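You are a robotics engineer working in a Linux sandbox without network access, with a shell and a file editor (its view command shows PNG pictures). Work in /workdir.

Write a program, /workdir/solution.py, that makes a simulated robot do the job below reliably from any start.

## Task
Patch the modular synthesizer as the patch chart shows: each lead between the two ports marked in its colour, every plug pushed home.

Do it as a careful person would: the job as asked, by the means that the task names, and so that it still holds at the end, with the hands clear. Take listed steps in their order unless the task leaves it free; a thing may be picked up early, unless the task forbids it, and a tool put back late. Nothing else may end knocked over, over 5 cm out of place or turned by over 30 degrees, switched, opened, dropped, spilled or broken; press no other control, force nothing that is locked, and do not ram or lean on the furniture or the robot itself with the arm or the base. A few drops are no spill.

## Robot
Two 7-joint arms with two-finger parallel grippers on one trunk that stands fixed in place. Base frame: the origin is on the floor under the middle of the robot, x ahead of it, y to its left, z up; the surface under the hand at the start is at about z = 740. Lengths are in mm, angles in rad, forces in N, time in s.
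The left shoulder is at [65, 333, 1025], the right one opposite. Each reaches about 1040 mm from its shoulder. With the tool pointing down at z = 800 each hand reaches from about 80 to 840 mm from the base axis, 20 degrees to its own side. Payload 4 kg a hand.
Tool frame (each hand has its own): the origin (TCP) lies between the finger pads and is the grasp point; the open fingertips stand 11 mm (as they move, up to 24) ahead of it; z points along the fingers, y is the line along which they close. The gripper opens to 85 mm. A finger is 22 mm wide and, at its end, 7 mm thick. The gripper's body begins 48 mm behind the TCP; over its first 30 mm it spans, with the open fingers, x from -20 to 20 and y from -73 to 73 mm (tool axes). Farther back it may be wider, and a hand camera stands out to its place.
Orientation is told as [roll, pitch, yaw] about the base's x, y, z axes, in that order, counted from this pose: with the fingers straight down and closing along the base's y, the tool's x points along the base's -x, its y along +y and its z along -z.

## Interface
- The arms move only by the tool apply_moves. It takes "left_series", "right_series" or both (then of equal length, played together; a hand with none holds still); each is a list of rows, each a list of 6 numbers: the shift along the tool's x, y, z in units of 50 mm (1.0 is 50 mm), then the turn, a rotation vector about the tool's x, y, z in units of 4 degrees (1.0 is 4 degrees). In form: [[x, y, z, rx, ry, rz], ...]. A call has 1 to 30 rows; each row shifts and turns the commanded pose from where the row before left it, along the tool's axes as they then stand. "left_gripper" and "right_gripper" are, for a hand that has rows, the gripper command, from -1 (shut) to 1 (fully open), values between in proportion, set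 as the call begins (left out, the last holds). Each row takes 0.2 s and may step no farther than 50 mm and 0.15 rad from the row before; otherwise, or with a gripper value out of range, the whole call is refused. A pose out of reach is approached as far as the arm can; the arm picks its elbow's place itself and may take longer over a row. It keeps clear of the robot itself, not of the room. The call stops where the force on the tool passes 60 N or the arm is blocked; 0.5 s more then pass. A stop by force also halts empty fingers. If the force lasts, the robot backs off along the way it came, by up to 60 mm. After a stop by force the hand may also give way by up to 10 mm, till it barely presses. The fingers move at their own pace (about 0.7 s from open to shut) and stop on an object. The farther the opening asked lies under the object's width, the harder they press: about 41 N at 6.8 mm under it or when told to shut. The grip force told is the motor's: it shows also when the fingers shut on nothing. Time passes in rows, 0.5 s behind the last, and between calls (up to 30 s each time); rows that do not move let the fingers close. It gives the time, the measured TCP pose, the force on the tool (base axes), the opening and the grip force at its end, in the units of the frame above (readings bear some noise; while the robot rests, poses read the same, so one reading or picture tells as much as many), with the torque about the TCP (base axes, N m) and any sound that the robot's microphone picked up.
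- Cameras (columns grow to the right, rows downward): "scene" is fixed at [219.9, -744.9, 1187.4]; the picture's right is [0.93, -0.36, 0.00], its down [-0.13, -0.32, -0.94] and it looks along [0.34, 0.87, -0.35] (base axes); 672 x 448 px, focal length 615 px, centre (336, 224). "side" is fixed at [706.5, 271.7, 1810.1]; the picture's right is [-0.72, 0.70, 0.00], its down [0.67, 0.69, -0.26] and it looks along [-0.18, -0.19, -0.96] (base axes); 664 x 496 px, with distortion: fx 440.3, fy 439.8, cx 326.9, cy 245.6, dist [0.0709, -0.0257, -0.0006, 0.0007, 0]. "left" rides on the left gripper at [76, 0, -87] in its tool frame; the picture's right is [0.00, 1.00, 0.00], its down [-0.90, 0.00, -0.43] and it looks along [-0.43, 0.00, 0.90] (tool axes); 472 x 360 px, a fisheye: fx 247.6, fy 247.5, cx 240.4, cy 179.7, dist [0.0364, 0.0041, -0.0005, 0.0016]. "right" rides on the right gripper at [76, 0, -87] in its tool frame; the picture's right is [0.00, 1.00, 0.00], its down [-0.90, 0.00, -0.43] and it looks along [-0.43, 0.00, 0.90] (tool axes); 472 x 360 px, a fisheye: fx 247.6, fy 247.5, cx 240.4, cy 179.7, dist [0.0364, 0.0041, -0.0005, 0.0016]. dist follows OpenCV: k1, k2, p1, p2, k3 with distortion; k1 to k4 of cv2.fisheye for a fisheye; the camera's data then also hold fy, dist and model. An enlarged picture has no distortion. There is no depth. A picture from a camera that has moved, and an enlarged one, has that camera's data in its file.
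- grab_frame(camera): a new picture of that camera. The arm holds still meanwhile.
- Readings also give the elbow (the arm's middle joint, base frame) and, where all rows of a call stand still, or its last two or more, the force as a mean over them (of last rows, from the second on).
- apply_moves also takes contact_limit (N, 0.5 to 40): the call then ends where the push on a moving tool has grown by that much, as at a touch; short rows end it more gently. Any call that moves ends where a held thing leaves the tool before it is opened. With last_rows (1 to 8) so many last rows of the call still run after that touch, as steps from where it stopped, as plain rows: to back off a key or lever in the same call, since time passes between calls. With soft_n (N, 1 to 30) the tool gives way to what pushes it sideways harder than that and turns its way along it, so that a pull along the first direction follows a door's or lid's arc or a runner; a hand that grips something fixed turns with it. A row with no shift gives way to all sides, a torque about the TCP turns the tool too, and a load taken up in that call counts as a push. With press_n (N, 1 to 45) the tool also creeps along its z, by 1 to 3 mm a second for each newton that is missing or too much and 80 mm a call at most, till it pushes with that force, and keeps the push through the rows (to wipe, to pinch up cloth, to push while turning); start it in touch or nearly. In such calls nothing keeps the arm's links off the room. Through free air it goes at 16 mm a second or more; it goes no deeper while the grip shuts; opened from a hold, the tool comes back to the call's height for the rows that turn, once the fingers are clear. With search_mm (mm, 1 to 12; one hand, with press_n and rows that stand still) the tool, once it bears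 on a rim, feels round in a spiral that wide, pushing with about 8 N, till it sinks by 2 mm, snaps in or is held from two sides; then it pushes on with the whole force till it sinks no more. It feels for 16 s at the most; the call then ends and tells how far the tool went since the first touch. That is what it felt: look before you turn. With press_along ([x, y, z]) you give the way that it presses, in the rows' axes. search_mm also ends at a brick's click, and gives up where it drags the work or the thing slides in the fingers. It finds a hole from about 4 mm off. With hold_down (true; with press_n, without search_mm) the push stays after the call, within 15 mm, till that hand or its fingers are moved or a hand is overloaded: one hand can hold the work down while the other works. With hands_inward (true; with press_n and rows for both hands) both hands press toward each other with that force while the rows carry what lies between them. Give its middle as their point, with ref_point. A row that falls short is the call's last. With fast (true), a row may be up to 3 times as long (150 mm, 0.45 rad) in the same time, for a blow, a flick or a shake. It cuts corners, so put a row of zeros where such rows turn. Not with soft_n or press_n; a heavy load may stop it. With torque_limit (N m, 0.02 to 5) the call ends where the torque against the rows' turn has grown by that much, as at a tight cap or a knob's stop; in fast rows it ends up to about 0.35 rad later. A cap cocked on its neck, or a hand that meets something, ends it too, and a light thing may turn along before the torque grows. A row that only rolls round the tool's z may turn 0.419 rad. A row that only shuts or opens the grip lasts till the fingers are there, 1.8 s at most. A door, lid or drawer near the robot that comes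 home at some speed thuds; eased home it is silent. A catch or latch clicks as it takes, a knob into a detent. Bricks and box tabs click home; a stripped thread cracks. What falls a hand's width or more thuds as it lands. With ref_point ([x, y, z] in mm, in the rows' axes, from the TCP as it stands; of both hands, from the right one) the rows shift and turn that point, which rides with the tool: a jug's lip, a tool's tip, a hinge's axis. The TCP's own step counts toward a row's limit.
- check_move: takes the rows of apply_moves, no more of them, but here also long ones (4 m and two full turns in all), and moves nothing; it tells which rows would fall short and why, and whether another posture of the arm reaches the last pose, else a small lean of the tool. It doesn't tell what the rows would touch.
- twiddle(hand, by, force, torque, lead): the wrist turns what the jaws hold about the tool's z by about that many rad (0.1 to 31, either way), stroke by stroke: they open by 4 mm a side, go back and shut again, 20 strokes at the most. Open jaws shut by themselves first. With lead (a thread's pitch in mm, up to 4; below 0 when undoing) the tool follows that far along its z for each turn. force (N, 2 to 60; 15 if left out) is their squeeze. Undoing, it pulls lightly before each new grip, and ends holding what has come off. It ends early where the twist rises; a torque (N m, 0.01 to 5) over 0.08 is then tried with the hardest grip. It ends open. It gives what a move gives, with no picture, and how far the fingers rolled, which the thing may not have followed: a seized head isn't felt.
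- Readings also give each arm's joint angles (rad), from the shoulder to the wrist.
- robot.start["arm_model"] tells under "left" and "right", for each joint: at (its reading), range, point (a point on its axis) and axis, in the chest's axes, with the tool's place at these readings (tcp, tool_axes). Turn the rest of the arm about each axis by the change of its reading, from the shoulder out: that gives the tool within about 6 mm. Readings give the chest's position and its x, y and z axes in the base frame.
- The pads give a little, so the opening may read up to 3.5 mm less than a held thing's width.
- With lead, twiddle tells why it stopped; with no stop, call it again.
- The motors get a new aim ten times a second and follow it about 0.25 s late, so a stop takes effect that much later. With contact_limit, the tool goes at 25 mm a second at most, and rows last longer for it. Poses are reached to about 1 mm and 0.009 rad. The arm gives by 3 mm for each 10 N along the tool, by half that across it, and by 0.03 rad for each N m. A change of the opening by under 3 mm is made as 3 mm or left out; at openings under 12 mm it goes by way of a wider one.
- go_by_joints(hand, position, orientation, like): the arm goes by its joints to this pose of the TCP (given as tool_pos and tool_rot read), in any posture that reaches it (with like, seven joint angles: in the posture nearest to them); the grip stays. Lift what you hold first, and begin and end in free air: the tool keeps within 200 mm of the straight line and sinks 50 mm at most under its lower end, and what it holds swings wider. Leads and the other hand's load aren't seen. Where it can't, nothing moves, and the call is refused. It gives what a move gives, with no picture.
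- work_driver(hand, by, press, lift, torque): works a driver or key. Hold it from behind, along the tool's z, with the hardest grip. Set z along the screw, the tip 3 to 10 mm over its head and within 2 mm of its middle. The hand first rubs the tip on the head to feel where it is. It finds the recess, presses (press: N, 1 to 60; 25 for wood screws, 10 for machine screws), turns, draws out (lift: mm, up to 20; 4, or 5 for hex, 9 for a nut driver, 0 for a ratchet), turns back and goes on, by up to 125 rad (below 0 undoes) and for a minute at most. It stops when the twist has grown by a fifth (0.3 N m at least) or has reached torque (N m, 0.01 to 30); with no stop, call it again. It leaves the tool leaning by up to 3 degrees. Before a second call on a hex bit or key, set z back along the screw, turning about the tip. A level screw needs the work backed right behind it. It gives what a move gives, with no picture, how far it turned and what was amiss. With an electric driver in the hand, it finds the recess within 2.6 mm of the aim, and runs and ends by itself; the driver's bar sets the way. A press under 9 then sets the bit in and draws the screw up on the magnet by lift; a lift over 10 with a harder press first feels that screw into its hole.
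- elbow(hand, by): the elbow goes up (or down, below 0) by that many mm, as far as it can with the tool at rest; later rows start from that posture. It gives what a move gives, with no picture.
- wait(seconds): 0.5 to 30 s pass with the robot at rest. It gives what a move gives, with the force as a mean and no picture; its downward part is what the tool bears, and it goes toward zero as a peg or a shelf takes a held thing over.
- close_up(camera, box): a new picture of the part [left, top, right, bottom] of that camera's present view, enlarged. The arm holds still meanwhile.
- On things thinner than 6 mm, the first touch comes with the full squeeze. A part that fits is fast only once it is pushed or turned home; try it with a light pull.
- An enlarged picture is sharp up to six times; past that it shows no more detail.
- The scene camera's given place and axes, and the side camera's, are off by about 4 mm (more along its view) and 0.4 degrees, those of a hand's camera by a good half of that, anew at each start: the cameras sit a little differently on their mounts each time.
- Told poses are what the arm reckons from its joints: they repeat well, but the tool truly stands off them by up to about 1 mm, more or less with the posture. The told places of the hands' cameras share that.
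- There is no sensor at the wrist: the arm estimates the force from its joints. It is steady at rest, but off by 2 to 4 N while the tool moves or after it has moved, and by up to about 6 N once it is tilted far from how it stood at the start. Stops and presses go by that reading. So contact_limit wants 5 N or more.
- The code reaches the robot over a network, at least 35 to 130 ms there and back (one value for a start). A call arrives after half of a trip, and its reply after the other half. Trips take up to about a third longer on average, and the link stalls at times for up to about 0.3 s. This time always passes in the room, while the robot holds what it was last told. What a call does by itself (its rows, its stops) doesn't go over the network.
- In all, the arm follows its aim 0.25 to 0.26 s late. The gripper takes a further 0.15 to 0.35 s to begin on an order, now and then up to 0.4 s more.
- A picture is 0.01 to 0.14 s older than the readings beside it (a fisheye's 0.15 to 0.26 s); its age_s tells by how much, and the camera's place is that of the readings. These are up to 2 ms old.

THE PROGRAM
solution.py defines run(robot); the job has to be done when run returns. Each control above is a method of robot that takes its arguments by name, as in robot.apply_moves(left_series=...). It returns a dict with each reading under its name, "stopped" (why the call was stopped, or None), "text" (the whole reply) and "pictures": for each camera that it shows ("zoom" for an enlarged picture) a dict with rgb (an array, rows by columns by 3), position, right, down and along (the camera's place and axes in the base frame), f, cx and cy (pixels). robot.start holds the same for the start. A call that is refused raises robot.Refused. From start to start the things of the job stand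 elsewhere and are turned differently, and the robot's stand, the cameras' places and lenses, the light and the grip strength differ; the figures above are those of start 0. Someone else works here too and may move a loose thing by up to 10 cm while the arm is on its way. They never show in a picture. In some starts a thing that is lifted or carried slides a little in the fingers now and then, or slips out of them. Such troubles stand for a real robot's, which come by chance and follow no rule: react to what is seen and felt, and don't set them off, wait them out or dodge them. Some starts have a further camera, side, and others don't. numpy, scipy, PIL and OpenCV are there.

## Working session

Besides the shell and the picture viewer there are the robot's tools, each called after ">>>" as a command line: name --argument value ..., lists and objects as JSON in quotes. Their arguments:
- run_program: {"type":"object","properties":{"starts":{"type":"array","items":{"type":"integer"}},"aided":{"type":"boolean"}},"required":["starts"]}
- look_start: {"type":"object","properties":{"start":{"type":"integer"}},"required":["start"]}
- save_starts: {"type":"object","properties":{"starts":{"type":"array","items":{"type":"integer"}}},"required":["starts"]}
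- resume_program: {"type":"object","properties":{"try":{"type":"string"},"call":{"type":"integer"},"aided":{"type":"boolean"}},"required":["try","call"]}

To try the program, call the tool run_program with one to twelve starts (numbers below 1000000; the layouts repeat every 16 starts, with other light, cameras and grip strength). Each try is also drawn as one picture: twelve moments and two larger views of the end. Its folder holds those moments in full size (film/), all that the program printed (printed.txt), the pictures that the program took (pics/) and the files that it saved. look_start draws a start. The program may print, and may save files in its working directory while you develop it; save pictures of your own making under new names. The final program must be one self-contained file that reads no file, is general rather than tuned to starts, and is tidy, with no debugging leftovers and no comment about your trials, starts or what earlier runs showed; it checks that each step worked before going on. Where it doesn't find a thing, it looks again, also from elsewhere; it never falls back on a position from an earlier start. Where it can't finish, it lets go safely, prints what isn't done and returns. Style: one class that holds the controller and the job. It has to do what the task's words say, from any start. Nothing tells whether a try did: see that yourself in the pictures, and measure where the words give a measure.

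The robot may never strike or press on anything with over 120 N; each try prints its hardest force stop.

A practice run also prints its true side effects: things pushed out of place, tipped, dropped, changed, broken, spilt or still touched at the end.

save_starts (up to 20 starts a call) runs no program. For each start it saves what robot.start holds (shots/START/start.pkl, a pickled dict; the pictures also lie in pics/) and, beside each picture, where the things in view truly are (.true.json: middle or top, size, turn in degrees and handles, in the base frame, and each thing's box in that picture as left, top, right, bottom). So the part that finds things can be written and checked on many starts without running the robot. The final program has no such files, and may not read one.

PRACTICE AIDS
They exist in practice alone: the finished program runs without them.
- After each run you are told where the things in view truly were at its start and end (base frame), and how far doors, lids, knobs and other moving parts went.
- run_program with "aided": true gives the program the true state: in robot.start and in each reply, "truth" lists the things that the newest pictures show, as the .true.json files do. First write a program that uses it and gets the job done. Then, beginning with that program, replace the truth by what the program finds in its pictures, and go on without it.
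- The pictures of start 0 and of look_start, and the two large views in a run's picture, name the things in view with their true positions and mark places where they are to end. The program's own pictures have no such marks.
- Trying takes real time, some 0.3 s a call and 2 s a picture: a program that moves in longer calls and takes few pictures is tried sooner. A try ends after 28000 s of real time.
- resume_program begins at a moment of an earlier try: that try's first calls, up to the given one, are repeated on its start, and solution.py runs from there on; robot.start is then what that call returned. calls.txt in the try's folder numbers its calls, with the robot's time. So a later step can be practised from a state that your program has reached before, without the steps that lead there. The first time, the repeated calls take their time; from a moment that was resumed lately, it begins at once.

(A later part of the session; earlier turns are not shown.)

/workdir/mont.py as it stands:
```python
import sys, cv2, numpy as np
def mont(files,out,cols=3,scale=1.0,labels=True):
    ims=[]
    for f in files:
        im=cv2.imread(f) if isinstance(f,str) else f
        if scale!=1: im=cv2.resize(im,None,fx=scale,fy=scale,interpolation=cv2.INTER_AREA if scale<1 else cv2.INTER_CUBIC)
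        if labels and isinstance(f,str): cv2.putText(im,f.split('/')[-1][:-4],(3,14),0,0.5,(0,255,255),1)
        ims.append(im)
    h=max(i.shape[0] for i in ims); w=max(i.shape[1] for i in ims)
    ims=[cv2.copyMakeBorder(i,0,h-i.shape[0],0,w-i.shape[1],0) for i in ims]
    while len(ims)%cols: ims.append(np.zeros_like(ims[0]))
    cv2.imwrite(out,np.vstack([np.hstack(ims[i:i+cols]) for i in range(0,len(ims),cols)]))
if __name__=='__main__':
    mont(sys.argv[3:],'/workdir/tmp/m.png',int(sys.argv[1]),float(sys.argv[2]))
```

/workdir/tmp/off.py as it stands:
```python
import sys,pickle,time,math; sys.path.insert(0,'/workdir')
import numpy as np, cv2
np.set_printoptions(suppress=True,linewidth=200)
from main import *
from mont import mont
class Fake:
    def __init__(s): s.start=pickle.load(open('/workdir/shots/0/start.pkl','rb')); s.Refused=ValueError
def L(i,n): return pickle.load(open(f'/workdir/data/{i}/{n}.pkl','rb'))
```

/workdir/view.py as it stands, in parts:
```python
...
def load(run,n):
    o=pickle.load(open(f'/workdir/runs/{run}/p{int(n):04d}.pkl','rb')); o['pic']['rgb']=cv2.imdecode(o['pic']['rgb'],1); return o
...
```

```bash
cd /workdir && sed -n 800,1250p main.py; cat dev.py; cat mk.sh; cat view.py
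```

```text
        """Bring a hand over the handier plug of a lying lead and measure that plug."""
        if colour not in self.sighted:
            self.look_for([colour])
        if colour not in self.sighted:
            raise RuntimeError(f"the {colour} lead was not found on the table")
        _, place, axis = min(self.sighted.pop(colour), key=lambda plug: plug[1][0])
        hand = "left" if self.in_panel(place)[0] < 0 else "right"
        self.park(OTHER[hand])
        if not self.points_down(hand):
            self.park(hand)
        high = np.r_[place[:2], 1030.0]
        self.swing(hand, high, self.within_reach(hand, high, from_above(axis)))
        for attempt in range(4):
            tool, axes = self.grasp_pose(hand, place + 100 * UP, axis)
            high = np.r_[tool[:2], 1030.0]
            self.way_out[hand] = [(high, self.within_reach(hand, high, from_above(axis)))]
            if apart(self.pose(hand), (tool, axes))[1] > 40:
                self.swing(hand, *self.way_out[hand][0])
            self.move(hand, tool, axes, opening=21)
            picture = self.zoom(hand, around(place, [70, 70, 0]))
            plugs = self.lying_plugs(picture, colour, place, 60 if attempt == 0 else 20)
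            if not plugs:
                raise RuntimeError(f"the {colour} lead is no longer where it was")
            before = place, axis
            _, place, axis = min(plugs, key=lambda plug: self.grasp_cost(hand, picture, *plug[1:]))
            if np.linalg.norm(place - before[0]) < 15 and axis @ before[1] > 0.95:
                break
        return hand, place, axis

    def pick_up(self, colour):
        """Take a lying lead by one plug, lift it till the other plug dangles, and bring it before the synthesizer."""
        hand, place, axis = self.hover_over_plug(colour)
        tool, axes = self.grasp_pose(hand, place, axis)
        self.missed.append(place)
        self.way_out[hand].append((tool + 50 * UP, axes))
        self.move(hand, tool + 9 * UP, axes, step=25)
        self.touch_down(hand)
        self.take(hand, "across", f"the {colour} plug on the table")
        self.missed.clear()
        self.way_out[hand].pop(0)
        self.move(hand, *self.way_out[hand].pop(), step=12)
        high = np.r_[tool[:2], self.presenting(hand)[0][2]]
        self.move(hand, high, self.within_reach(hand, high, from_above(axis)), step=30)
        self.swing(hand, [HANDOVER[0] + 20, np.clip(high[1], -150, self.panel[0][1] + 215), high[2]], from_above(axis))
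        return hand

    def lay_down(self, hand, colour):
        """Lay the lead that dangles from a hand out on the free table, and let go of it."""
        side, x = SIDE[hand], HANDOVER[0] - 55 - 40 * (self.laid_down % 2)
        down = pointing(-90 * side, 90)
        self.park(OTHER[hand])
        self.present(hand)
        self.glide({hand: ([x, -60 * side, self.table + 350], down)})
        self.glide({hand: ([x, 140 * side, self.table + 50], down)})
        self.way_out[hand] = [([x, 140 * side, 1030.0], down)]
        self.touch_down(hand)
        self.grip(hand, 21)
        self.laid_down += 1
        self.sighted[colour] = [(1.0, np.array([x, 140 * side, self.table + BARREL_RADIUS]), heading(90 * side))]
        self.back_out(hand)

    def presenting(self, hand):
        """The pose in which a hand lets the other plug of its lead dangle at the handover place."""
        side = SIDE[hand]
        if self.hold[hand] == "across":
            return HANDOVER + [0, 85 * side, 300], pointing(-90 * side, 90)
        return HANDOVER + [0, 58 * side, 210], pointing(-90 * side, SLOPE)

    def present(self, hand):
        """Bring the lead that dangles from a hand to the handover place, clear of the seated plugs."""
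        (place, axes), (now, now_axes) = self.presenting(hand), self.pose(hand)
        if self.hold[hand] == "across":
            if max(apart((now, now_axes), (place, axes))) > 10:
                self.swing(hand, place, axes)
        else:
            self.glide({hand: (np.r_[0.65 * now[:2] + 0.35 * place[:2], place[2]], now_axes)})
            self.glide({hand: (place, axes)})

    def dangling_plug(self, hand, colour):
        """Look at the dangling plug from two sides; gives its place, its axis and the views."""
        side = SIDE[hand]
        level = pointing(-90 * side, SLOPE)
        for distance, reach in ((90, 45), (140, 90)):
            views = []
            for aside in (-0.5, 0.5):
                self.move(hand, HANDOVER + [aside * distance, side * (distance + 13), 5], level, opening=40)
                picture = self.zoom(hand, around(HANDOVER, [reach, reach * 0.4, reach]))
                views.append((picture, self.colour_map(picture, colour, HANDOVER)))
            span = np.arange(-reach, reach, 2.5)
            places = HANDOVER + np.stack(np.meshgrid(span, span, span), -1).reshape(-1, 3)
            axes = [-UP] + [unit(0.17 * heading(azimuth) - UP) for azimuth in range(0, 360, 90)]
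            plugs = self.best_plugs(views, places, axes, np.ones(3), 1)
            if plugs and plugs[0][0] > 0.55 and plugs[0][2][2] < -0.9:
                return *plugs[0][1:], views
        raise RuntimeError(f"no {colour} plug was seen dangling")

    def take_dangling(self, hand, colour):
        """Take the plug that dangles from the other hand, so that it stands tip down in the fingers."""
        side, holder = SIDE[hand], OTHER[hand]
        level = pointing(-90 * side, SLOPE)
        if self.pose(hand)[0][2] > HANDOVER[2] + 80 or not self.faces_inward(hand):
            self.park(hand)
            self.present(holder)
            self.swing(hand, HANDOVER + [0, 145 * side, 70], level)
        self.present(holder)
        place, axis, views = self.dangling_plug(hand, colour)

        def grasp(back):
            axes = cv2.Rodrigues(np.cross(axis, UP))[0] @ level
            return place - axes @ (PLUG_IN_TOOL + [0, 0, back]), axes

        self.move(hand, *grasp(40), step=30)
        picture = self.zoom(hand, around(place, [25, 15, 35]))
        views.append((picture, self.colour_map(picture, colour, place)))
        score, place, axis = self.refine_plug(views, place, axis, np.ones(3))
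        if score < 0.55:
            raise RuntimeError(f"the {colour} plug does not hang still")
        self.way_out[hand] = [grasp(60)]
        self.move(hand, *grasp(0), step=12)
        self.take(hand, "upright", f"the dangling {colour} plug")
        self.way_out[hand].clear()

    def faces_inward(self, hand):
        """Whether a hand stands as for a handover, and not as for the panel."""
        return self.pose(hand)[1][:, 1] @ pointing(-90 * SIDE[hand], 0)[:, 1] > 0.9 and self.pose(hand)[0][0] < 460

    @staticmethod
    def gathered():
        """The poses of both hands between the handover place and the panel."""
        return {hand: (HANDOVER + [50, 75 * side, 90], pointing(-55 * side, SLOPE)) for hand, side in SIDE.items()}

    def let_dangle(self, hand):
        """Lower this hand's plug under the other hand and let it go, to take it anew."""
        side, holder = SIDE[hand], OTHER[hand]
        place, axes = self.presenting(holder)
        if not self.faces_inward(holder):
            self.glide(self.gathered())
        self.move_together({holder: (place - 70 * UP, axes),
                            hand: (HANDOVER + [0, 125 * side, 150], pointing(-90 * side, 50))}, step=30)
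        self.move_together({holder: (place, axes),
                            hand: (HANDOVER + [0, 28 * side, 16], pointing(-90 * side, 28))}, step=30)
        self.grip(hand, 40)
        self.move(hand, HANDOVER + [0, 105 * side, 25], pointing(-90 * side, SLOPE), step=25)
        self.call("wait", seconds=1.5)

    # -------------------------------------------------------------- plugging

    def register(self, hand, jack):
        """Measure the panel anew with this hand's camera, which also shows whether it has been moved."""
        near = np.array([place for place in JACKS.values() if abs(place[0] - JACKS[jack][0]) < 150])
        picture = self.zoom(hand, self.on_panel(np.vstack([near + [-22, -18, 0], near + [22, 25, 0]])))
        panel = self.match_panel(picture, self.panel, 14)
        if not panel:
            rough = self.spot_panel(self.look(hand))
            panel = rough and self.match_panel(self.zoom(hand, self.on_panel(self.corners(FIELD), rough)), rough, 14)
        if not panel:
            return None
        shift = np.linalg.norm(self.on_panel(JACKS[jack], panel) - self.on_panel(JACKS[jack]))
        self.panel = panel
        return shift

    def line_up(self, hand, jack):
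        """Bring a hand before a jack, with the other one beside it if it holds the other plug; gives the side."""
        side, other = SIDE[hand], OTHER[hand]
        leading = bool(self.hold[other])
        if not leading:
            self.park(other)
        elif self.faces_inward(hand) and self.faces_inward(other):
            self.move_together(self.gathered(), step=30)
        for higher in (0, 0, 35, 70, 0):
            azimuth = self.best_approach(self.approaches(hand, jack, leading), jack, set(self.seated) - {jack})[1]
            targets = {hand: self.at_jack(jack, azimuth, 70, 75 + higher)}
            if leading:
                bearing = self.panel_yaw() + azimuth
                targets[other] = (targets[hand][0] + 165 * heading(bearing - 72 * side),
                                  pointing(bearing + 35 * side, SLOPE))
            if self.points_down(hand):
                self.glide({hand: self.wayside(hand, targets[hand][0])})
            self.glide(targets)
            shift = self.register(hand, jack)
            if shift is not None and shift < 12:
                self.glide({hand: self.at_jack(jack, azimuth, 30, 40)})
                self.way_out[hand] = [self.at_jack(jack, azimuth, 30, 40)]
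                return azimuth
        raise RuntimeError("the panel could not be made out")

    def press(self, hand, jack, azimuth, force):
        """Feel the plug into the jack and push it; gives how far it stays short of home, 0 if it snapped in."""
        home, axes = self.at_jack(jack, azimuth)
        reply = self.call("apply_moves", **{hand + "_series": [[0.0] * 6] * 5}, press_n=force,
                          search_mm=8 if self.failures else 5, press_along=(axes.T @ -UP).tolist())
        return 0.0 if "snap" in reply["text"] else max(0.1, self.pose(hand)[0][2] - home[2])

    def set_square(self, hand, pin, axes):
        """Put the held plug's pin at a place, leant a little against the way that the wrist gives under a push."""
        axes = turn(np.cross(UP, axes[:, 2]), 1.5) @ axes
        self.move(hand, pin - axes @ PIN_IN_TOOL, axes, step=15)

    def seat(self, hand, jack, azimuth):
        """Push the held plug home; if it binds, set it square again, and then also take a new grip on it."""
        place, axes = self.at_jack(jack, azimuth, 0, PIN + 8)
        self.set_square(hand, place + axes @ PIN_IN_TOOL, axes)
        for force, regrip in ((30, False), (38, True), (40, None)):
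            short = self.press(hand, jack, azimuth, force)
            if not 0 < short < PIN - 3 or regrip is None:
                return short < 1.5
            if regrip:
                self.grip(hand, 16)
            place, now = self.pose(hand)
            self.set_square(hand, place + now @ PIN_IN_TOOL, axes)
            if regrip:
                self.take(hand, "upright", "the plug in the jack")

    def standing(self, picture, jack, colour):
        """How well a plug of this colour fits a picture if it stands in this jack, and how far it is short of home."""
        rises = np.arange(-3.0, PIN, 0.5)
        places = self.on_panel(JACKS[jack] + (SEATED + rises[:, None]) * UP)
        view = picture, self.colour_map(picture, colour, places[0])
        scores = self.plug_scores([view], places, np.tile(-UP, (len(rises), 1)))
        return scores.max(), rises[scores.argmax()]

    def plug_in(self, hand, jack, colour):
        """Push the plug that a hand holds upright home in a jack, let go, and see that it stands there."""
        azimuth = self.line_up(hand, jack)
        self.way_out[hand].append(self.at_jack(jack, azimuth, 0, PIN + 10))
        if not self.seat(hand, jack, azimuth):
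            if self.failures:
                self.hold[hand] = "askew"
            raise RuntimeError(f"the {colour} plug did not go home")
        self.way_out[hand].pop()
        self.seated[jack] = colour
        self.grip(hand, 20)
        self.back_out(hand)
        self.glide({hand: self.at_jack(jack, azimuth, 70, 75)})
        self.standing(self.zoom(hand, around(self.on_panel(JACKS[jack] + 20 * UP), [30, 30, 25])), jack, colour)

    def unplug(self, jack, rise=0.0):
        """Take a plug out of its jack with a free hand."""
        taken = set(self.seated) - {jack}
        hand = min((each for each in SIDE if not self.hold[each]),
                   key=lambda each: self.best_approach(self.approaches(each, jack, False), jack, taken)[0])
        azimuth = self.line_up(hand, jack)
        self.grip(hand, 26)
        self.move(hand, *self.at_jack(jack, azimuth, 0, rise), step=10)
        colour = self.seated.pop(jack)
        self.take(hand, "upright", f"the {colour} plug in the jack")
        self.move(hand, *self.at_jack(jack, azimuth, 0, PIN + 10), step=5)
        self.back_out(hand)

    def inspect(self):
        """Look over the patched panel from several sides."""
        for hand in SIDE:
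            self.park(hand)
        for hand, x, y, azimuth, slope in (("right", -140, -120, 42, 46), ("right", -70, -180, 70, 46),
                                           ("left", -130, 110, -42, 48), ("left", -70, 130, -65, 58)):
            self.park(OTHER[hand])
            self.glide({hand: (self.panel[0] + [x, y, 170], pointing(azimuth, slope))})
            picture = self.zoom(hand, self.on_panel(np.vstack([self.corners(FIELD), self.corners(FIELD) + 30 * UP])))
            self.panel = self.match_panel(picture, self.panel, 14) or self.panel
            for jack, colour in self.seated.items():
                self.standing(picture, jack, colour)

    # ------------------------------------------------------------------- job

    def next_step(self, colour, pair):
        """Do what the state of this lead calls for."""
        for hand in SIDE:
            self.back_out(hand)
        holding = [hand for hand in SIDE if self.hold[hand]]
        unready = [hand for hold in ("across", "askew") for hand in holding if self.hold[hand] == hold]
        jacks = [jack for jack in pair if jack not in self.seated]
        if len(holding) == len(jacks) and not unready:
            self.plug_in(holding[0], jacks[0], colour)
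        elif len(jacks) == 1:
            self.unplug(*set(pair) - set(jacks))
        elif len(holding) == 2:
            self.let_dangle(unready[0])
        elif holding and self.failures < 3:
            self.take_dangling(OTHER[holding[0]], colour)
        elif holding:
            self.lay_down(holding[0], colour)
        else:
            self.pick_up(colour)

    def let_go(self, colour, pair):
        """Set down whatever the hands hold of a lead that could not be patched."""
        for hand in SIDE:
            self.back_out(hand)
        if all(self.hold.values()):
            self.let_dangle("left")
        for hand in [hand for hand in SIDE if self.hold[hand]]:
            seated = [jack for jack in pair if jack in self.seated]
            if seated:
                front = self.on_panel([JACKS[seated[0]][0] - 40 * SIDE[hand], CASE[2] - 50, 0])
                self.glide({hand: (front + 70 * UP, self.pose(hand)[1])})
                self.way_out[hand] = [self.pose(hand)]
                self.move(hand, front, step=15)
                self.grip(hand, 30)
            else:
                self.lay_down(hand, colour)

    def patch(self, colour, pair):
        """Put one lead between its two jacks, trying again after each step that goes wrong."""
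        troubles = self.failures = 0
        while not all(jack in self.seated for jack in pair) and troubles < 12:
            try:
                if troubles < 9:
                    self.next_step(colour, pair)
                    self.failures = 0
                else:
                    return self.let_go(colour, pair)
            except RuntimeError as trouble:
                print(f"{colour} lead: {trouble}")
                troubles += 1
                self.failures += 1

    def bring_forward(self, colour):
        """If a lead lies behind the synthesizer, where the patched ones will hang over it, lay it before it."""
        for _ in range(3):
            try:
                for hand in [hand for hand in SIDE if self.hold[hand]]:
                    self.lay_down(hand, colour)
                if colour not in self.sighted:
                    self.look_for([colour])
                places = [self.in_panel(place) for _, place, _ in self.sighted.get(colour, [])]
                if any(abs(u) < CASE[1] + 15 and v > 0 for u, v, _ in places):
                    self.lay_down(self.pick_up(colour), colour)
                return
            except RuntimeError as trouble:
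                print(f"{colour} lead: {trouble}")

    def work(self):
        self.unfold()
        self.find_panel()
        chart = self.read_chart()
        self.look_for(list(chart))
        order = self.plan_order(chart)
        for colour in order:
            self.bring_forward(colour)
        for colour in order:
            self.patch(colour, chart[colour])
        self.inspect()
        for hand in SIDE:
            self.park(hand)


def run(robot):
    Patcher(robot).work()


# ---- dev harness
import pickle, time as _time, traceback
np.set_printoptions(suppress=True, linewidth=200, precision=1)
ONLY = None
SAVE = True
class Logged:
    def __init__(s, robot): s.r = robot; s.start = robot.start; s.Refused = robot.Refused; s.n = 0; s.log = open('log.txt', 'w'); s.truth = None; s.last = robot.start
    def __getattr__(s, name):
        def f(**k):
            s.n += 1
            o = getattr(s.r, name)(**k)
            if o.get('truth'): s.truth = o['truth']
            if name in ('grab_frame', 'close_up'):
                s.log.write(f"{s.n} {name} {k}\n")
            else:
                s.last = o
                t = f"{s.n} t{o['time_s']:.0f} {name[:5]}"
                for h in SIDE:
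                    if h + '_series' in k or k.get('hand') == h:
                        q = np.array(o[h + '_joint angles']); r = np.array(s.start['arm_model'][h]['range']); m = np.minimum(q - r[:, 0], r[:, 1] - q)
                        t += f" |{h[0]} n{len(k.get(h + '_series', []))} {np.round(o[h + '_tool_pos'], 1)} w{o[h + '_width']} F{np.round(o[h + '_wrist_force'])} q{np.round(q, 1)} el{np.round(o[h + '_elbow'])}" + (f" MARGIN j{m.argmin() + 1} {m.min():.2f}" if m.min() < 0.15 else '')
                ex = [l for l in o['text'].split('\n') if l and not l.startswith(('left', 'right', 'chest', 'time_s'))]
                s.log.write(t + ' ' + ' / '.join(ex) + '\n')
            s.log.flush()
            return o
        return f
def note(P, *a):
    t = ' '.join(str(x) for x in a); P.robot.log.write('## ' + t + '\n'); P.robot.log.flush()
def tplugs(P, colour):
    return [(np.array(t['centre']), t.get('tilt')) for t in P.robot.truth or [] if t['name'] == colour + ' plug']
def near(P, colour, place):
    T = tplugs(P, colour)
    if not T: return 'no truth'
    c, tilt = min(T, key=lambda t: np.linalg.norm(t[0] - place)); return f'err {place - c} tilt {tilt}'
class Dev(Patcher):
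    def look(s, hand, pixels=None, margin=10):
        p = super().look(hand, pixels, margin)
        if SAVE: pickle.dump({'pic': {**p, 'rgb': cv2.imencode('.png', p['rgb'])[1]}, 'pose': s.pose(hand), 'panel': s.panel, 'truth': s.robot.truth, 'hand': hand}, open(f'p{s.robot.n:04d}.pkl', 'wb'))
        return p
    def calibrate(s, hand):
        r = super().calibrate(hand); note(s, 'calib', hand, r, s.camera_shift[hand]); return r
    def find_panel(s):
        super().find_panel(); note(s, 'panel', s.panel[0], round(s.panel_yaw(), 1), np.degrees(s.panel[1][:2, 2]))
        if SAVE: np.save('map.npy', s.panel_map)
    def plan_order(s, chart):
        r = super().plan_order(chart); note(s, 'order', r, chart); return [c for c in r if not ONLY or c in ONLY]
    def lying_plugs(s, picture, colour, middle, reach):
        r = super().lying_plugs(picture, colour, middle, reach)
        if r: note(s, 'lying', colour, reach, *[f'{a:.2f} {b} {near(s, colour, b + 1.5 * c)};' for a, b, c in r])
        return r
    def dangling_plug(s, hand, colour):
        r = super().dangling_plug(hand, colour); note(s, 'dangling', r[0], 'lean', np.degrees(r[1][:2]), round(s.plug_scores(r[2], r[0][None], r[1][None])[0], 2), near(s, colour, r[0] + 1.5 * r[1])); return r
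    def register(s, hand, jack):
        r = super().register(hand, jack); note(s, 'register', hand, jack, r and round(r, 1), s.on_panel(JACKS[jack]), np.degrees(s.panel[1][:2, 2])); return r
    def line_up(s, hand, jack):
        r = super().line_up(hand, jack); p, a = s.pose(hand); note(s, 'azimuth', r, 'held', near(s, s.colour, p + a @ PLUG_IN_TOOL - 1.5 * UP)); return r
    def standing(s, picture, jack, colour):
        r = super().standing(picture, jack, colour); note(s, 'standing', jack, colour, round(r[0], 2), r[1]); return r
    def press(s, hand, jack, azimuth, search):
        r = super().press(hand, jack, azimuth, search); note(s, 'press', search, round(r, 1), 'off', s.pose(hand)[0] - s.at_jack(jack, azimuth)[0], 'rot', np.degrees(Rotation.from_matrix(s.pose(hand)[1] @ s.at_jack(jack, azimuth)[1].T).as_rotvec())); return r
    def next_step(s, colour, pair):
        note(s, 'STEP', colour, s.hold); s.colour = colour
        try: super().next_step(colour, pair)
        except RuntimeError as e: note(s, 'TROUBLE', e); raise
def run(robot):
    P = Dev(Logged(robot)); t = _time.time()
    try: P.work()
    except Exception: traceback.print_exc(file=P.robot.log); traceback.print_exc()
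    print('seated', len(P.seated), 'sim', P.state['time_s'], 'real', round(_time.time() - t))
#!/bin/bash
# usage: mk.sh [python list for ONLY]
cd /workdir; cat main.py dev.py > solution.py
[ -n "$1" ] && sed -i "s/^ONLY = None/ONLY = $1/" solution.py
python3 -m py_compile solution.py
import sys,pickle,cv2,numpy as np,glob
from mont import mont
def load(run,n):
    o=pickle.load(open(f'/workdir/runs/{run}/p{int(n):04d}.pkl','rb')); o['pic']['rgb']=cv2.imdecode(o['pic']['rgb'],1); return o
if __name__=='__main__':
    ims=[]
    for a in sys.argv[3:]:
        run,ns=a.split(':')
        for n in ns.split(','):
            im=load(run,n)['pic']['rgb'][:,:,::-1].copy(); cv2.putText(im,f'{run[-7:]} {n}',(3,14),0,0.5,(0,255,255),1); ims.append(im)
    mont(ims,'/workdir/tmp/m.png',int(sys.argv[1]),float(sys.argv[2]))
```

```bash
cd /workdir && ls; ls shots | head -50; ls shots/0 shots/0/pics; ls runs; cat mont.py; nproc
```

```text
__pycache__
data
dev.py
exp.py
lib.py
main.py
mk.sh
mont.py
pics
runs
shots
solution.py
start0
tmp
view.py
0
1
10
11
12
13
14
15
2
3
4
5
6
7
8
9
shots/0:
pics
start.pkl

shots/0/pics:
000_left.json
000_left.png
000_left.true.json
000_right.json
000_right.png
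000_right.true.json
000_scene.json
000_scene.png
000_scene.true.json
000_side.json
000_side.png
000_side.true.json
002_start15
003_start0
004_start0
005_start0
006_start0
007_start0
008_start0
009_start0
010_start0
011_start0
012_start0
013_start0
014_start0
015_start16
015_start17
015_start18
015_start19
015_start20
015_start21
015_start22
015_start23
016_start32
016_start33
016_start34
016_start35
017_start36
017_start37
017_start38
017_start39
017_start40
017_start41
017_start42
017_start43
017_start44
017_start45
017_start46
017_start47
018_start0
018_start9
019_start9
020_start9
021_start9
022_start0
022_start11
022_start6
022_start9
023_start52
023_start54
023_start59
023_start60
import sys, cv2, numpy as np
def mont(files,out,cols=3,scale=1.0,labels=True):
    ims=[]
    for f in files:
        im=cv2.imread(f) if isinstance(f,str) else f
        if scale!=1: im=cv2.resize(im,None,fx=scale,fy=scale,interpolation=cv2.INTER_AREA if scale<1 else cv2.INTER_CUBIC)
        if labels and isinstance(f,str): cv2.putText(im,f.split('/')[-1][:-4],(3,14),0,0.5,(0,255,255),1)
        ims.append(im)
    h=max(i.shape[0] for i in ims); w=max(i.shape[1] for i in ims)
    ims=[cv2.copyMakeBorder(i,0,h-i.shape[0],0,w-i.shape[1],0) for i in ims]
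    while len(ims)%cols: ims.append(np.zeros_like(ims[0]))
    cv2.imwrite(out,np.vstack([np.hstack(ims[i:i+cols]) for i in range(0,len(ims),cols)]))
if __name__=='__main__':
    mont(sys.argv[3:],'/workdir/tmp/m.png',int(sys.argv[1]),float(sys.argv[2]))
2
```

```bash
cd /workdir && for r in runs/023*; do echo == $r; grep -h '## standing' $r/log.txt | awk '{printf "%s%s %s %s %s | ", $3,$4,$5,$6,$7} END {print ""}'; done; cat tmp/dry.py; cat tmp/tr.py
```

```text
== runs/023_start52
(0,0) red 0.79 1.0 | (1,0) red 0.79 -2.0 | (0,1) yellow 0.73 0.0 | (2,0) yellow 0.74 0.0 | (1,1) blue 0.8 0.0 | (3,0) blue 0.6 -3.0 | (3,2) orange 0.65 -1.5 | (4,0) orange 0.71 -2.0 | (4,2) black 0.7 -2.5 | (5,0) black 0.7 1.0 | (0,0) red 0.5 5.5 | (1,0) red 0.69 0.0 | (0,1) yellow 0.73 0.0 | (2,0) yellow 0.74 0.5 | (1,1) blue 0.75 -0.5 | (3,0) blue 0.55 0.5 | (3,2) orange 0.79 0.0 | (4,0) orange 0.75 0.0 | (4,2) black 0.71 0.0 | (5,0) black 0.66 -2.5 | (0,0) red 0.72 0.0 | (1,0) red 0.52 0.0 | (0,1) yellow 0.77 0.0 | (2,0) yellow 0.74 0.0 | (1,1) blue 0.77 -0.5 | (3,0) blue 0.61 0.5 | (3,2) orange 0.79 0.0 | (4,0) orange 0.73 0.0 | (4,2) black 0.77 -0.5 | (5,0) black 0.71 -1.5 | (0,0) red 0.32 -0.5 | (1,0) red 0.63 0.0 | (0,1) yellow 0.66 0.5 | (2,0) yellow 0.7 0.0 | (1,1) blue 0.68 0.5 | (3,0) blue 0.51 0.0 | (3,2) orange 0.76 -0.5 | (4,0) orange 0.64 -0.5 | (4,2) black 0.79 -1.5 | (5,0) black 0.56 -1.5 | (0,0) red 0.28 -1.0 | (1,0) red 0.6 1.0 | (0,1) yellow 0.64 2.0 | (2,0) yellow 0.66 0.5 | (1,1) blue 0.65 2.0 | (3,0) blue 0.42 0.5 | (3,2) orange 0.76 0.0 | (4,0) orange 0.72 -0.5 | (4,2) black 0.79 -2.0 | (5,0) black 0.56 -2.0 | 
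== runs/023_start54
(0,0) red 0.76 -0.5 | (1,0) red 0.63 -1.0 | (0,1) yellow 0.8 0.0 | (2,0) yellow 0.74 -1.0 | (3,1) purple 0.62 1.0 | (5,1) purple 0.74 -1.0 | (2,1) green 0.68 -1.0 | (4,1) green 0.61 -1.0 | (0,0) red 0.7 0.0 | (1,0) red 0.67 0.5 | (0,1) yellow 0.71 0.0 | (2,0) yellow 0.69 0.0 | (3,1) purple 0.44 0.5 | (5,1) purple 0.61 0.5 | (2,1) green 0.53 0.5 | (4,1) green 0.47 1.0 | (0,0) red 0.67 0.5 | (1,0) red 0.57 0.5 | (0,1) yellow 0.72 0.0 | (2,0) yellow 0.47 0.0 | (3,1) purple 0.47 1.0 | (5,1) purple 0.64 1.0 | (2,1) green 0.55 0.0 | (4,1) green 0.52 0.5 | (0,0) red 0.37 0.0 | (1,0) red 0.68 0.0 | (0,1) yellow 0.66 0.5 | (2,0) yellow 0.68 0.0 | (3,1) purple 0.28 2.0 | (5,1) purple 0.67 0.0 | (2,1) green 0.51 0.5 | (4,1) green 0.51 0.5 | (0,0) red 0.28 0.5 | (1,0) red 0.63 0.5 | (0,1) yellow 0.66 2.5 | (2,0) yellow 0.65 0.5 | (3,1) purple 0.29 1.0 | (5,1) purple 0.7 0.0 | (2,1) green 0.46 1.5 | (4,1) green 0.53 1.0 | 
== runs/023_start59
(0,0) red 0.67 1.5 | (1,0) red 0.58 1.5 | (0,1) yellow 0.72 0.5 | (2,0) yellow 0.76 -2.0 | (1,1) blue 0.79 -0.5 | (3,0) blue 0.43 -2.0 | (3,1) purple 0.57 -0.5 | (5,1) purple 0.46 -1.5 | (3,2) orange 0.72 -1.0 | (4,0) orange 0.74 -1.0 | (2,1) green 0.56 -1.5 | (4,1) green 0.61 -1.5 | (4,2) black 0.72 -0.5 | (5,0) black 0.63 -3.0 | (0,0) red 0.7 0.0 | (1,0) red 0.67 0.5 | (0,1) yellow 0.72 0.0 | (2,0) yellow 0.68 0.5 | (1,1) blue 0.75 0.0 | (3,0) blue 0.53 1.0 | (3,1) purple 0.47 1.0 | (5,1) purple 0.63 1.0 | (3,2) orange 0.76 0.5 | (4,0) orange 0.71 0.5 | (2,1) green 0.57 0.5 | (4,1) green 0.49 1.0 | (4,2) black 0.7 -1.0 | (5,0) black 0.43 -0.5 | (0,0) red 0.65 -0.5 | (1,0) red 0.57 0.0 | (0,1) yellow 0.74 0.0 | (2,0) yellow 0.67 0.5 | (1,1) blue 0.79 -0.5 | (3,0) blue 0.6 0.0 | (3,1) purple 0.36 1.0 | (5,1) purple 0.61 1.0 |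 (3,2) orange 0.78 0.0 | (4,0) orange 0.72 0.0 | (2,1) green 0.31 1.0 | (4,1) green 0.53 1.0 | (4,2) black 0.78 -1.5 | (5,0) black 0.59 -3.0 | (0,0) red 0.2 4.0 | (1,0) red 0.47 2.0 | (0,1) yellow 0.56 1.0 | (2,0) yellow 0.55 0.5 | (1,1) blue 0.63 0.5 | (3,0) blue 0.37 1.0 | (3,1) purple 0.27 2.0 | (5,1) purple 0.46 1.0 | (3,2) orange 0.68 0.0 | (4,0) orange 0.46 -1.5 | (2,1) green 0.34 1.5 | (4,1) green 0.3 -1.0 | (4,2) black 0.79 -2.0 | (5,0) black 0.52 -2.0 | (0,0) red 0.24 2.0 | (1,0) red 0.46 1.0 | (0,1) yellow 0.61 2.0 | (2,0) yellow 0.5 0.5 | (1,1) blue 0.58 2.0 | (3,0) blue 0.39 1.0 | (3,1) purple 0.26 0.0 | (5,1) purple 0.45 0.5 | (3,2) orange 0.68 0.0 | (4,0) orange 0.33 -2.0 | (2,1) green 0.32 -3.0 | (4,1) green 0.32 -1.5 | (4,2) black 0.8 -2.0 | (5,0) black 0.45 -3.0 | 
== runs/023_start60
(0,0) red 0.75 -1.5 | (1,0) red 0.77 0.0 | (0,1) yellow 0.71 -1.0 | (2,0) yellow 0.62 -1.5 | (1,1) blue 0.79 -0.5 | (3,0) blue 0.63 -0.5 | (3,1) purple 0.61 1.5 | (5,1) purple 0.71 0.0 | (3,2) orange 0.83 -0.5 | (4,0) orange 0.78 1.0 | (2,1) green 0.62 0.0 | (4,1) green 0.63 -0.5 | (4,2) black 0.68 -3.0 | (5,0) black 0.76 -1.5 | (0,0) red 0.47 6.0 | (1,0) red 0.66 0.0 | (0,1) yellow 0.72 0.0 | (2,0) yellow 0.4 6.5 | (1,1) blue 0.73 -0.5 | (3,0) blue 0.21 0.0 | (3,1) purple 0.39 1.5 | (5,1) purple 0.61 1.5 | (3,2) orange 0.77 0.5 | (4,0) orange 0.72 0.5 | (2,1) green 0.51 0.5 | (4,1) green 0.46 2.0 | (4,2) black 0.7 -0.5 | (5,0) black 0.63 -1.5 | (0,0) red 0.69 0.0 | (1,0) red 0.42 10.0 | (0,1) yellow 0.76 0.0 | (2,0) yellow 0.48 0.0 | (1,1) blue 0.75 0.0 | (3,0) blue 0.53 1.0 | (3,1) purple 0.46 1.0 | (5,1) purple 0.62 2.5 | (3,2) orange 0.78 0.0 | (4,0) orange 0.71 0.0 | (2,1) green 0.33 0.5 | (4,1) green 0.48 1.0 | (4,2) black 0.75 -1.0 | (5,0) black 0.64 -1.5 | (0,0) red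 0.3 0.0 | (1,0) red 0.64 0.5 | (0,1) yellow 0.63 0.5 | (2,0) yellow 0.68 0.0 | (1,1) blue 0.69 1.0 | (3,0) blue 0.49 0.5 | (3,1) purple 0.26 1.5 | (5,1) purple 0.56 0.0 | (3,2) orange 0.75 -0.5 | (4,0) orange 0.66 0.0 | (2,1) green 0.46 1.5 | (4,1) green 0.46 0.5 | (4,2) black 0.8 -2.0 | (5,0) black 0.44 2.5 | (0,0) red 0.26 0.0 | (1,0) red 0.57 1.0 | (0,1) yellow 0.61 2.5 | (2,0) yellow 0.62 0.5 | (1,1) blue 0.63 2.5 | (3,0) blue 0.41 1.0 | (3,1) purple 0.28 1.0 | (5,1) purple 0.59 0.0 | (3,2) orange 0.76 -0.5 | (4,0) orange 0.58 4.5 | (2,1) green 0.44 1.0 | (4,1) green 0.47 1.0 | (4,2) black 0.79 -2.5 | (5,0) black 0.56 -3.0 | 
from off import *
import random, main
lay=pickle.load(open('lay.pkl','rb'))
ch={'red':[(0,0),(1,0)],'yellow':[(0,1),(2,0)],'blue':[(1,1),(3,0)],'green':[(2,1),(4,1)],'orange':[(3,2),(4,0)],'purple':[(3,1),(5,1)],'black':[(4,2),(5,0)]}
BODY=np.array([[x,y,z] for lo,hi in GRIPPER for x in np.linspace(lo[0],hi[0],3) for y in np.linspace(lo[1],hi[1],3) for z in np.linspace(lo[2],hi[2],3)])
class Rob:
    Refused=KeyError
    def __init__(s,p): s.start=Fake().start; s.st=dict(s.start); s.n=0; s.t=0; s.p=p; s.warn={}
    def put(s,h,q):
        t,a,pts,_=s.P.forward(h,q); s.st={**s.st,h+'_joint angles':list(q),h+'_tool_pos':t,h+'_tool_rot':Rotation.from_matrix(a@TOOL_AT_ZERO).as_euler('xyz')}; s.pts=pts
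    def pose(s,h): return np.array(s.st[h+'_tool_pos'],float),Rotation.from_euler('xyz',s.st[h+'_tool_rot']).as_matrix()@TOOL_AT_ZERO
    def w(s,kind,val):
        import inspect
        fn=[f.function for f in inspect.stack() if f.filename.endswith('main.py')]
        k=(kind,'<'.join(f for f in fn if f not in('call','work','patch','next_step','move_together')))
        if val>s.warn.get(k,(-1e9,))[0]: s.warn[k]=(round(float(val)),s.n)
    def check(s,h,pose,pts=None):
        P=s.P
        if P.panel is None: return
        o=s.pose(OTHER[h]); d=np.linalg.norm(pose[0]-o[0]); body=pose[0]+BODY@pose[1].T
        if all(P.hold.values()) and d>250: s.w('tether',d)
        if P.hold[h] and any(c==P.colour for c in P.seated.values()):
            j=[j for j,c in P.seated.items() if c==P.colour][0]; dd=np.linalg.norm(pose[0]-P.on_panel(JACKS[j]))
            if dd>260: s.w('tether1',dd)
        if d<500:
            g=gripper_gap((body-o[0])@o[1]).min()
            if g<25: s.w('hands',-g)
        if pts is not None and max(pts[3][1],pts[5][1])-P.panel[0][1]>300: s.w('wall',max(pts[3][1],pts[5][1])-P.panel[0][1])
        if pts is not None and P.seated:
            b=P.in_panel(body); m=(abs(b[:,0])<135)&(b[:,1]>-45)&(b[:,1]<130)
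            if m.any() and b[m,2].min()<60: s.w('plugs',60-b[m,2].min())
        if pts is not None and body[:,2].min()<760: s.w('table',760-body[:,2].min())
    def fin(s,text=''):
        s.n+=1
        for h in SIDE:
            if s.P.hold[h] and random.random()<s.p: s.st={**s.st,h+'_width':random.choice([0,0,4.])}
        return {**s.st,'stopped':None,'text':text}
    def go_by_joints(s,hand,position,orientation,like):
        q0=np.array(s.st[hand+'_joint angles']); q1=np.array(like); a=s.pose(hand); t1,a1,_,_=s.P.forward(hand,q1)
        if np.linalg.norm(t1-position)>5: s.w('unreach',np.linalg.norm(t1-position))
        r=np.array(s.start['arm_model'][hand]['range']); m=np.minimum(q1-r[:,0],r[:,1]-q1)
        if m.min()<0.03: s.w(f'limit j{m.argmin()+1}',-100*m.min())
        for t in np.linspace(0,1,9):
            tool,ax,pts,_=s.P.forward(hand,q0+t*(q1-q0)); s.check(hand,(tool,ax),pts)
            dv=np.linalg.norm(tool-between(a,(t1,a1),t)[0])
            if dv>130: s.w('dev',dv)
        s.t+=1+abs(q1-q0).max()/0.37; s.put(hand,q1); return s.fin()
    def apply_moves(s,contact_limit=None,press_n=None,**k):
        for h in SIDE:
            if h+'_series' not in k: continue
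            p,a=s.pose(h); way=[]
            for r in k[h+'_series']:
                p=p+a@np.array(r[:3])*50; a=a@cv2.Rodrigues(np.radians(np.array(r[3:])*4.))[0]; way.append((p,a))
            if contact_limit: p[2]=max(p[2],764)
            if press_n: p[2]-=22
            q0=np.array(s.st[h+'_joint angles']); s.put(h,s.P.posture(h,p,a,True)); q1=np.array(s.st[h+'_joint angles'])
            if h=='left' and (abs(q1-q0).max()>1.0 or abs(q1[5])<0.25): s.w('leftrows',abs(q1-q0).max()*10)
            if h+'_gripper' in k: w=(k[h+'_gripper']+1)*42.5; s.st[h+'_width']=w if w>1 else (8.8 if random.random()>s.p*15 else 0)
            s.t+=0.5+0.2*len(way)
        for h in SIDE:
            if h+'_series' in k: s.check(h,s.pose(h))
        if press_n and random.random()<s.p*20:
            h=[h for h in SIDE if h+'_series' in k][0]; s.st[h+'_tool_pos']=s.st[h+'_tool_pos']+[0,0,random.choice([6,14])]; return s.fin()
        return s.fin('snap')
    def wait(s,seconds): s.t+=seconds; return s.fin()
class Dry(Patcher):
    colour=None
    def look(s,hand,pixels=None,margin=10): return {'hand':hand}
    def calibrate(s,h): return True
    def spot_panel(s,p): return s.lay[0]
    def fit_jacks(s,p,r): return r
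    def match_panel(s,p,r,reach): return r
    def ink(s,*a): return None
    def chart_diagrams(s,p): return [(None,None)]
    def chart_marks(s,v): return ch
    def colour_map(s,*a): return None
    def lying_plugs(s,pic,c,middle,reach):
        pl=[(0.9,*p[1:]) for p in s.lay[1][c]]
        return [p for p in pl if abs(p[1][:2]-middle[:2]).max()<reach][:2]
    def lay_down(s,hand,colour): super().lay_down(hand,colour); s.lay[1][colour]=list(s.sighted[colour])
    def grasp_cost(s,h,p,place,axis): return place[0]
    def best_plugs(s,*a): return [(0.9,HANDOVER+np.random.randn(3)*8,unit(-UP+np.random.randn(3)*0.05))] if random.random()>s.robot.p*20 else []
    def refine_plug(s,v,p,a,f): return 0.9,p,a
    def standing(s,p,j,c): return (0.9,0.0) if random.random()>s.robot.p*8 else random.choice([(0.9,4.0),(0.1,0)])
    def next_step(s,c,p): s.colour=c; super().next_step(c,p)
    def plan_order(s,c): return ['red','yellow','blue','purple','orange','green','black']
def go(a):
    i,p,seed=a
    random.seed(seed); np.random.seed(seed); R=Rob(p); P=Dry(R); R.P=P; P.lay=(lay[i][0],dict(lay[i][1])); P.extra=[]
    import io,contextlib; f=io.StringIO()
    with contextlib.redirect_stdout(f): P.work()
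    return f'L{i} calls {R.n} t {R.t:.0f} seated {len(P.seated)} troubles {f.getvalue().count(chr(10))} hold {P.hold}'+('\n'+f.getvalue()[-700:] if len(P.seated)<14 else ''),R.warn
if __name__=='__main__':
    from multiprocessing import Pool
    p=float(sys.argv[1]); W={}
    jobs=[(int(i),p,k) for k,i in enumerate(sys.argv[2:])]
    for (i,_,_),(t,w) in zip(jobs,Pool(4).map(go,jobs)):
        print(t)
        for k,v in w.items(): W.setdefault(k,[]).append((v[0],i))
    for k,v in sorted(W.items()): print(k,sorted(v)[::-1][:3])
import sys,glob,pickle,numpy as np
run=sys.argv[1]; cols=sys.argv[2].split(','); lo,hi=int(sys.argv[3]),int(sys.argv[4]); last={}
for f in sorted(glob.glob(f'/workdir/runs/{run}/p*.pkl')):
    n=int(f[-8:-4])
    if not lo<=n<=hi: continue
    o=pickle.load(open(f,'rb'))
    for c in cols:
        P=sorted([tuple(int(v) for v in t['centre'])+(t.get('tilt'),) for t in o['truth'] or [] if t['name']==c+' plug'])
        if P and P!=last.get(c): print(n,c,P); last[c]=P
```

```bash
cd /workdir && ls data/0 data/4; cat tmp/off.py; python3 - <<'E'
import pickle,numpy as np
np.set_printoptions(suppress=True,precision=0,linewidth=200)
lay=pickle.load(open('tmp/lay.pkl','rb'))
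for i in range(16):
    p,pl=lay[i]
    print(i,p[0],round(np.degrees(np.arctan2(p[1][1,1],p[1][0,1]))))
    for c,v in pl.items(): print('   ',c,[(tuple(int(x) for x in q[1][:2]),int(np.degrees(np.arctan2(q[2][1],q[2][0])))) for q in v])
E
```

```text
data/0:
C0.pkl
C0.png
C1.pkl
C1.png
L0.pkl
L0.png
La.pkl
La.png
Lb.pkl
Lb.png
Lf.pkl
Lf.png
R0.pkl
R0.png
Ra.pkl
Ra.png
Rb.pkl
Rb.png
Rf.pkl
Rf.png
S0.pkl
S0.png
S1.pkl
S1.png
calls.txt
film
film.png
pics
printed.txt
solution.py

data/4:
C0.pkl
C0.png
C1.pkl
C1.png
L0.pkl
L0.png
La.pkl
La.png
Lb.pkl
Lb.png
Lf.pkl
Lf.png
R0.pkl
R0.png
Ra.pkl
Ra.png
Rb.pkl
Rb.png
Rf.pkl
Rf.png
S0.pkl
S0.png
S1.pkl
S1.png
calls.txt
film
film.png
pics
printed.txt
solution.py
import sys,pickle,time,math; sys.path.insert(0,'/workdir')
import numpy as np, cv2
np.set_printoptions(suppress=True,linewidth=200)
from main import *
from mont import mont
class Fake:
    def __init__(s): s.start=pickle.load(open('/workdir/shots/0/start.pkl','rb')); s.Refused=ValueError
def L(i,n): return pickle.load(open(f'/workdir/data/{i}/{n}.pkl','rb'))
0 [575.  97. 789.] -8
    red [((515, 347), -61), ((481, 329), -61)]
    orange [((642, 309), -89), ((682, 309), -89)]
    blue [((609, 323), -88), ((569, 322), -88)]
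    black [((727, 354), -79), ((766, 362), -80)]
    yellow [((480, -120), 124), ((447, -143), 125)]
    green [((603, -125), 89), ((643, -126), 89)]
    purple [((701, -172), 108), ((739, -159), 108)]
1 [652.  98. 789.] -8
    red [((514, 340), -61), ((479, 321), -61)]
    orange [((640, 337), -85), ((680, 339), -86)]
    blue [((508, 216), -92), ((549, 213), -93)]
    black [((710, 346), -84), ((750, 350), -83)]
    yellow [((484, -35), 56), ((451, -13), 56)]
    green [((588, -167), 92), ((548, -169), 92)]
    purple [((703, -170), 112), ((740, -154), 112)]
2 [650.  90. 789.] 9
    red [((428, 300), -124), ((460, 277), -123)]
    orange [((653, 351), -87), ((692, 351), -88)]
    blue [((616, 333), -93), ((577, 335), -93)]
    black [((766, 332), -95), ((727, 336), -95)]
    yellow [((473, -124), 76), ((435, -114), 76)]
    green [((604, -158), 94), ((644, -154), 94)]
    purple [((711, -163), 82), ((750, -167), 83)]
3 [608.  93. 789.] 10
    red [((471, 300), -96), ((432, 304), -95)]
    orange [((638, 330), -97), ((677, 326), -96)]
    blue [((567, 310), -90), ((607, 310), -89)]
    black [((735, 330), -97), ((775, 325), -96)]
    yellow [((523, -160), 111), ((558, -133), 111)]
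    green [((644, -154), 79), ((607, -138), 75)]
    purple [((680, -158), 96), ((720, -155), 95)]
4 [651.  90. 789.] -1
    red [((465, 248), -62), ((430, 230), -63)]
    orange [((638, 351), -94), ((679, 348), -94)]
    blue [((560, 351), -89), ((600, 351), -89)]
    black [((754, 295), -87), ((794, 297), -88)]
    yellow [((477, -82), 128), ((447, -107), 128)]
    green [((499, -14), 125), ((532, 7), 125)]
    purple [((626, -126), 80), ((587, -119), 80)]
5 [615.  96. 789.] 4
    red [((524, 322), -87), ((485, 321), -87)]
    orange [((635, 315), -89), ((674, 315), -90)]
    blue [((454, 204), -68), ((490, 218), -71)]
    black [((701, 322), -88), ((740, 323), -88)]
    yellow [((463, -15), 75), ((424, -10), 75)]
    green [((642, -145), 73), ((605, -134), 73)]
    purple [((719, -174), 81), ((680, -168), 81)]
6 [651. 103. 789.] 1
    red [((541, 210), -88), ((502, 209), -87)]
    orange [((776, 230), -86), ((815, 233), -86)]
    blue [((654, 332), -97), ((615, 338), -96)]
    black [((763, 324), -89), ((803, 324), -90)]
    yellow [((598, -116), 74), ((560, -105), 75)]
    green [((558, -21), 82), ((518, -16), 83)]
    purple [((757, -148), 115), ((794, -132), 114)]
7 [576. 102. 789.] -7
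    red [((436, 257), -74), ((397, 246), -75)]
    orange [((689, 323), -83), ((649, 319), -83)]
    blue [((587, 333), -72), ((549, 321), -71)]
    black [((717, 351), -91), ((757, 350), -90)]
    yellow [((518, -164), 98), ((557, -158), 99)]
    green [((605, -123), 83), ((645, -128), 83)]
    purple [((721, -133), 85), ((680, -131), 86)]
8 [578.  83. 789.] 2
    red [((455, 215), -114), ((418, 231), -114)]
    orange [((641, 300), -104), ((680, 290), -102)]
    blue [((566, 306), -99), ((605, 299), -99)]
    black [((737, 284), -94), ((776, 281), -95)]
    yellow [((447, -35), 62), ((411, -17), 62)]
    green [((614, -149), 88), ((654, -150), 88)]
    purple [((680, -124), 89), ((721, -124), 90)]
9 [686. 186. 789.] 2
    red [((577, 440), -79), ((538, 432), -80)]
    orange [((687, 409), -84), ((726, 413), -83)]
    blue [((512, 286), -64), ((548, 303), -64)]
    black [((779, 406), -64), ((815, 423), -64)]
    yellow [((549, 10), 117), ((584, 30), 117)]
    green [((694, -87), 65)]
    purple [((742, -51), 116), ((777, -33), 115)]
10 [696.  89. 789.] 10
    red [((537, 293), -127), ((506, 317), -126)]
    orange [((699, 316), -101), ((738, 307), -103)]
    blue [((643, 311), -88), ((604, 311), -91)]
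    black [((773, 342), -93), ((813, 339), -94)]
    yellow [((527, -59), 92), ((567, -57), 92)]
    green [((653, -143), 94), ((694, -140), 92)]
    purple [((773, -184), 64), ((737, -167), 66)]
11 [578.  99. 789.] 6
    red [((437, 287), -88), ((397, 285), -88)]
    orange [((630, 351), -92), ((670, 349), -93)]
    blue [((552, 337), -92), ((592, 335), -92)]
    black [((823, 286), -105), ((862, 277), -104)]
    yellow [((517, -126), 99), ((556, -119), 101)]
    green [((645, -119), 96), ((606, -123), 95)]
    purple [((704, -110), 106), ((742, -99), 105)]
12 [623. 133. 789.] -1
    red [((449, 323), -87), ((489, 325), -87)]
    orange [((679, 375), -94), ((719, 374), -95)]
    blue [((570, 348), -103), ((609, 340), -101)]
    black [((801, 380), -43), ((781, 371), -73)]
    yellow [((579, -89), 68), ((542, -76), 69)]
    green [((655, -101), 105), ((693, -90), 105)]
    purple [((735, -87), 105), ((773, -77), 106)]
13 [689. 139. 789.] 7
    red [((514, 269), -80), ((474, 262), -80)]
    orange [((692, 411), -95), ((732, 407), -95)]
    blue [((618, 383), -100), ((658, 376), -100)]
    black [((830, 389), -84), ((789, 385), -84)]
    yellow [((614, -75), 62), ((579, -57), 62)]
    green [((703, -105), 89), ((663, -105), 89)]
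    purple [((748, -84), 73), ((786, -95), 73)]
14 [628.  88. 789.] 4
    red [((531, 310), -80), ((492, 304), -81)]
    orange [((623, 320), -101), ((662, 315), -100)]
    blue [((434, 234), -89), ((474, 235), -89)]
    black [((696, 307), -84), ((735, 309), -85)]
    yellow [((484, -79), 86), ((444, -75), 85)]
    green [((595, -125), 95), ((635, -122), 94)]
    purple [((673, -138), 77), ((711, -145), 78)]
15 [587.  90. 789.] 9
    red [((520, 324), -98), ((481, 329), -99)]
    orange [((654, 354), -91), ((694, 354), -91)]
    blue [((615, 344), -87), ((575, 342), -87)]
    black [((746, 310), -71), ((783, 322), -71)]
    yellow [((543, -152), 92), ((503, -154), 93)]
    green [((594, -153), 102), ((633, -145), 101)]
    purple [((684, -161), 83), ((723, -165), 82)]
```

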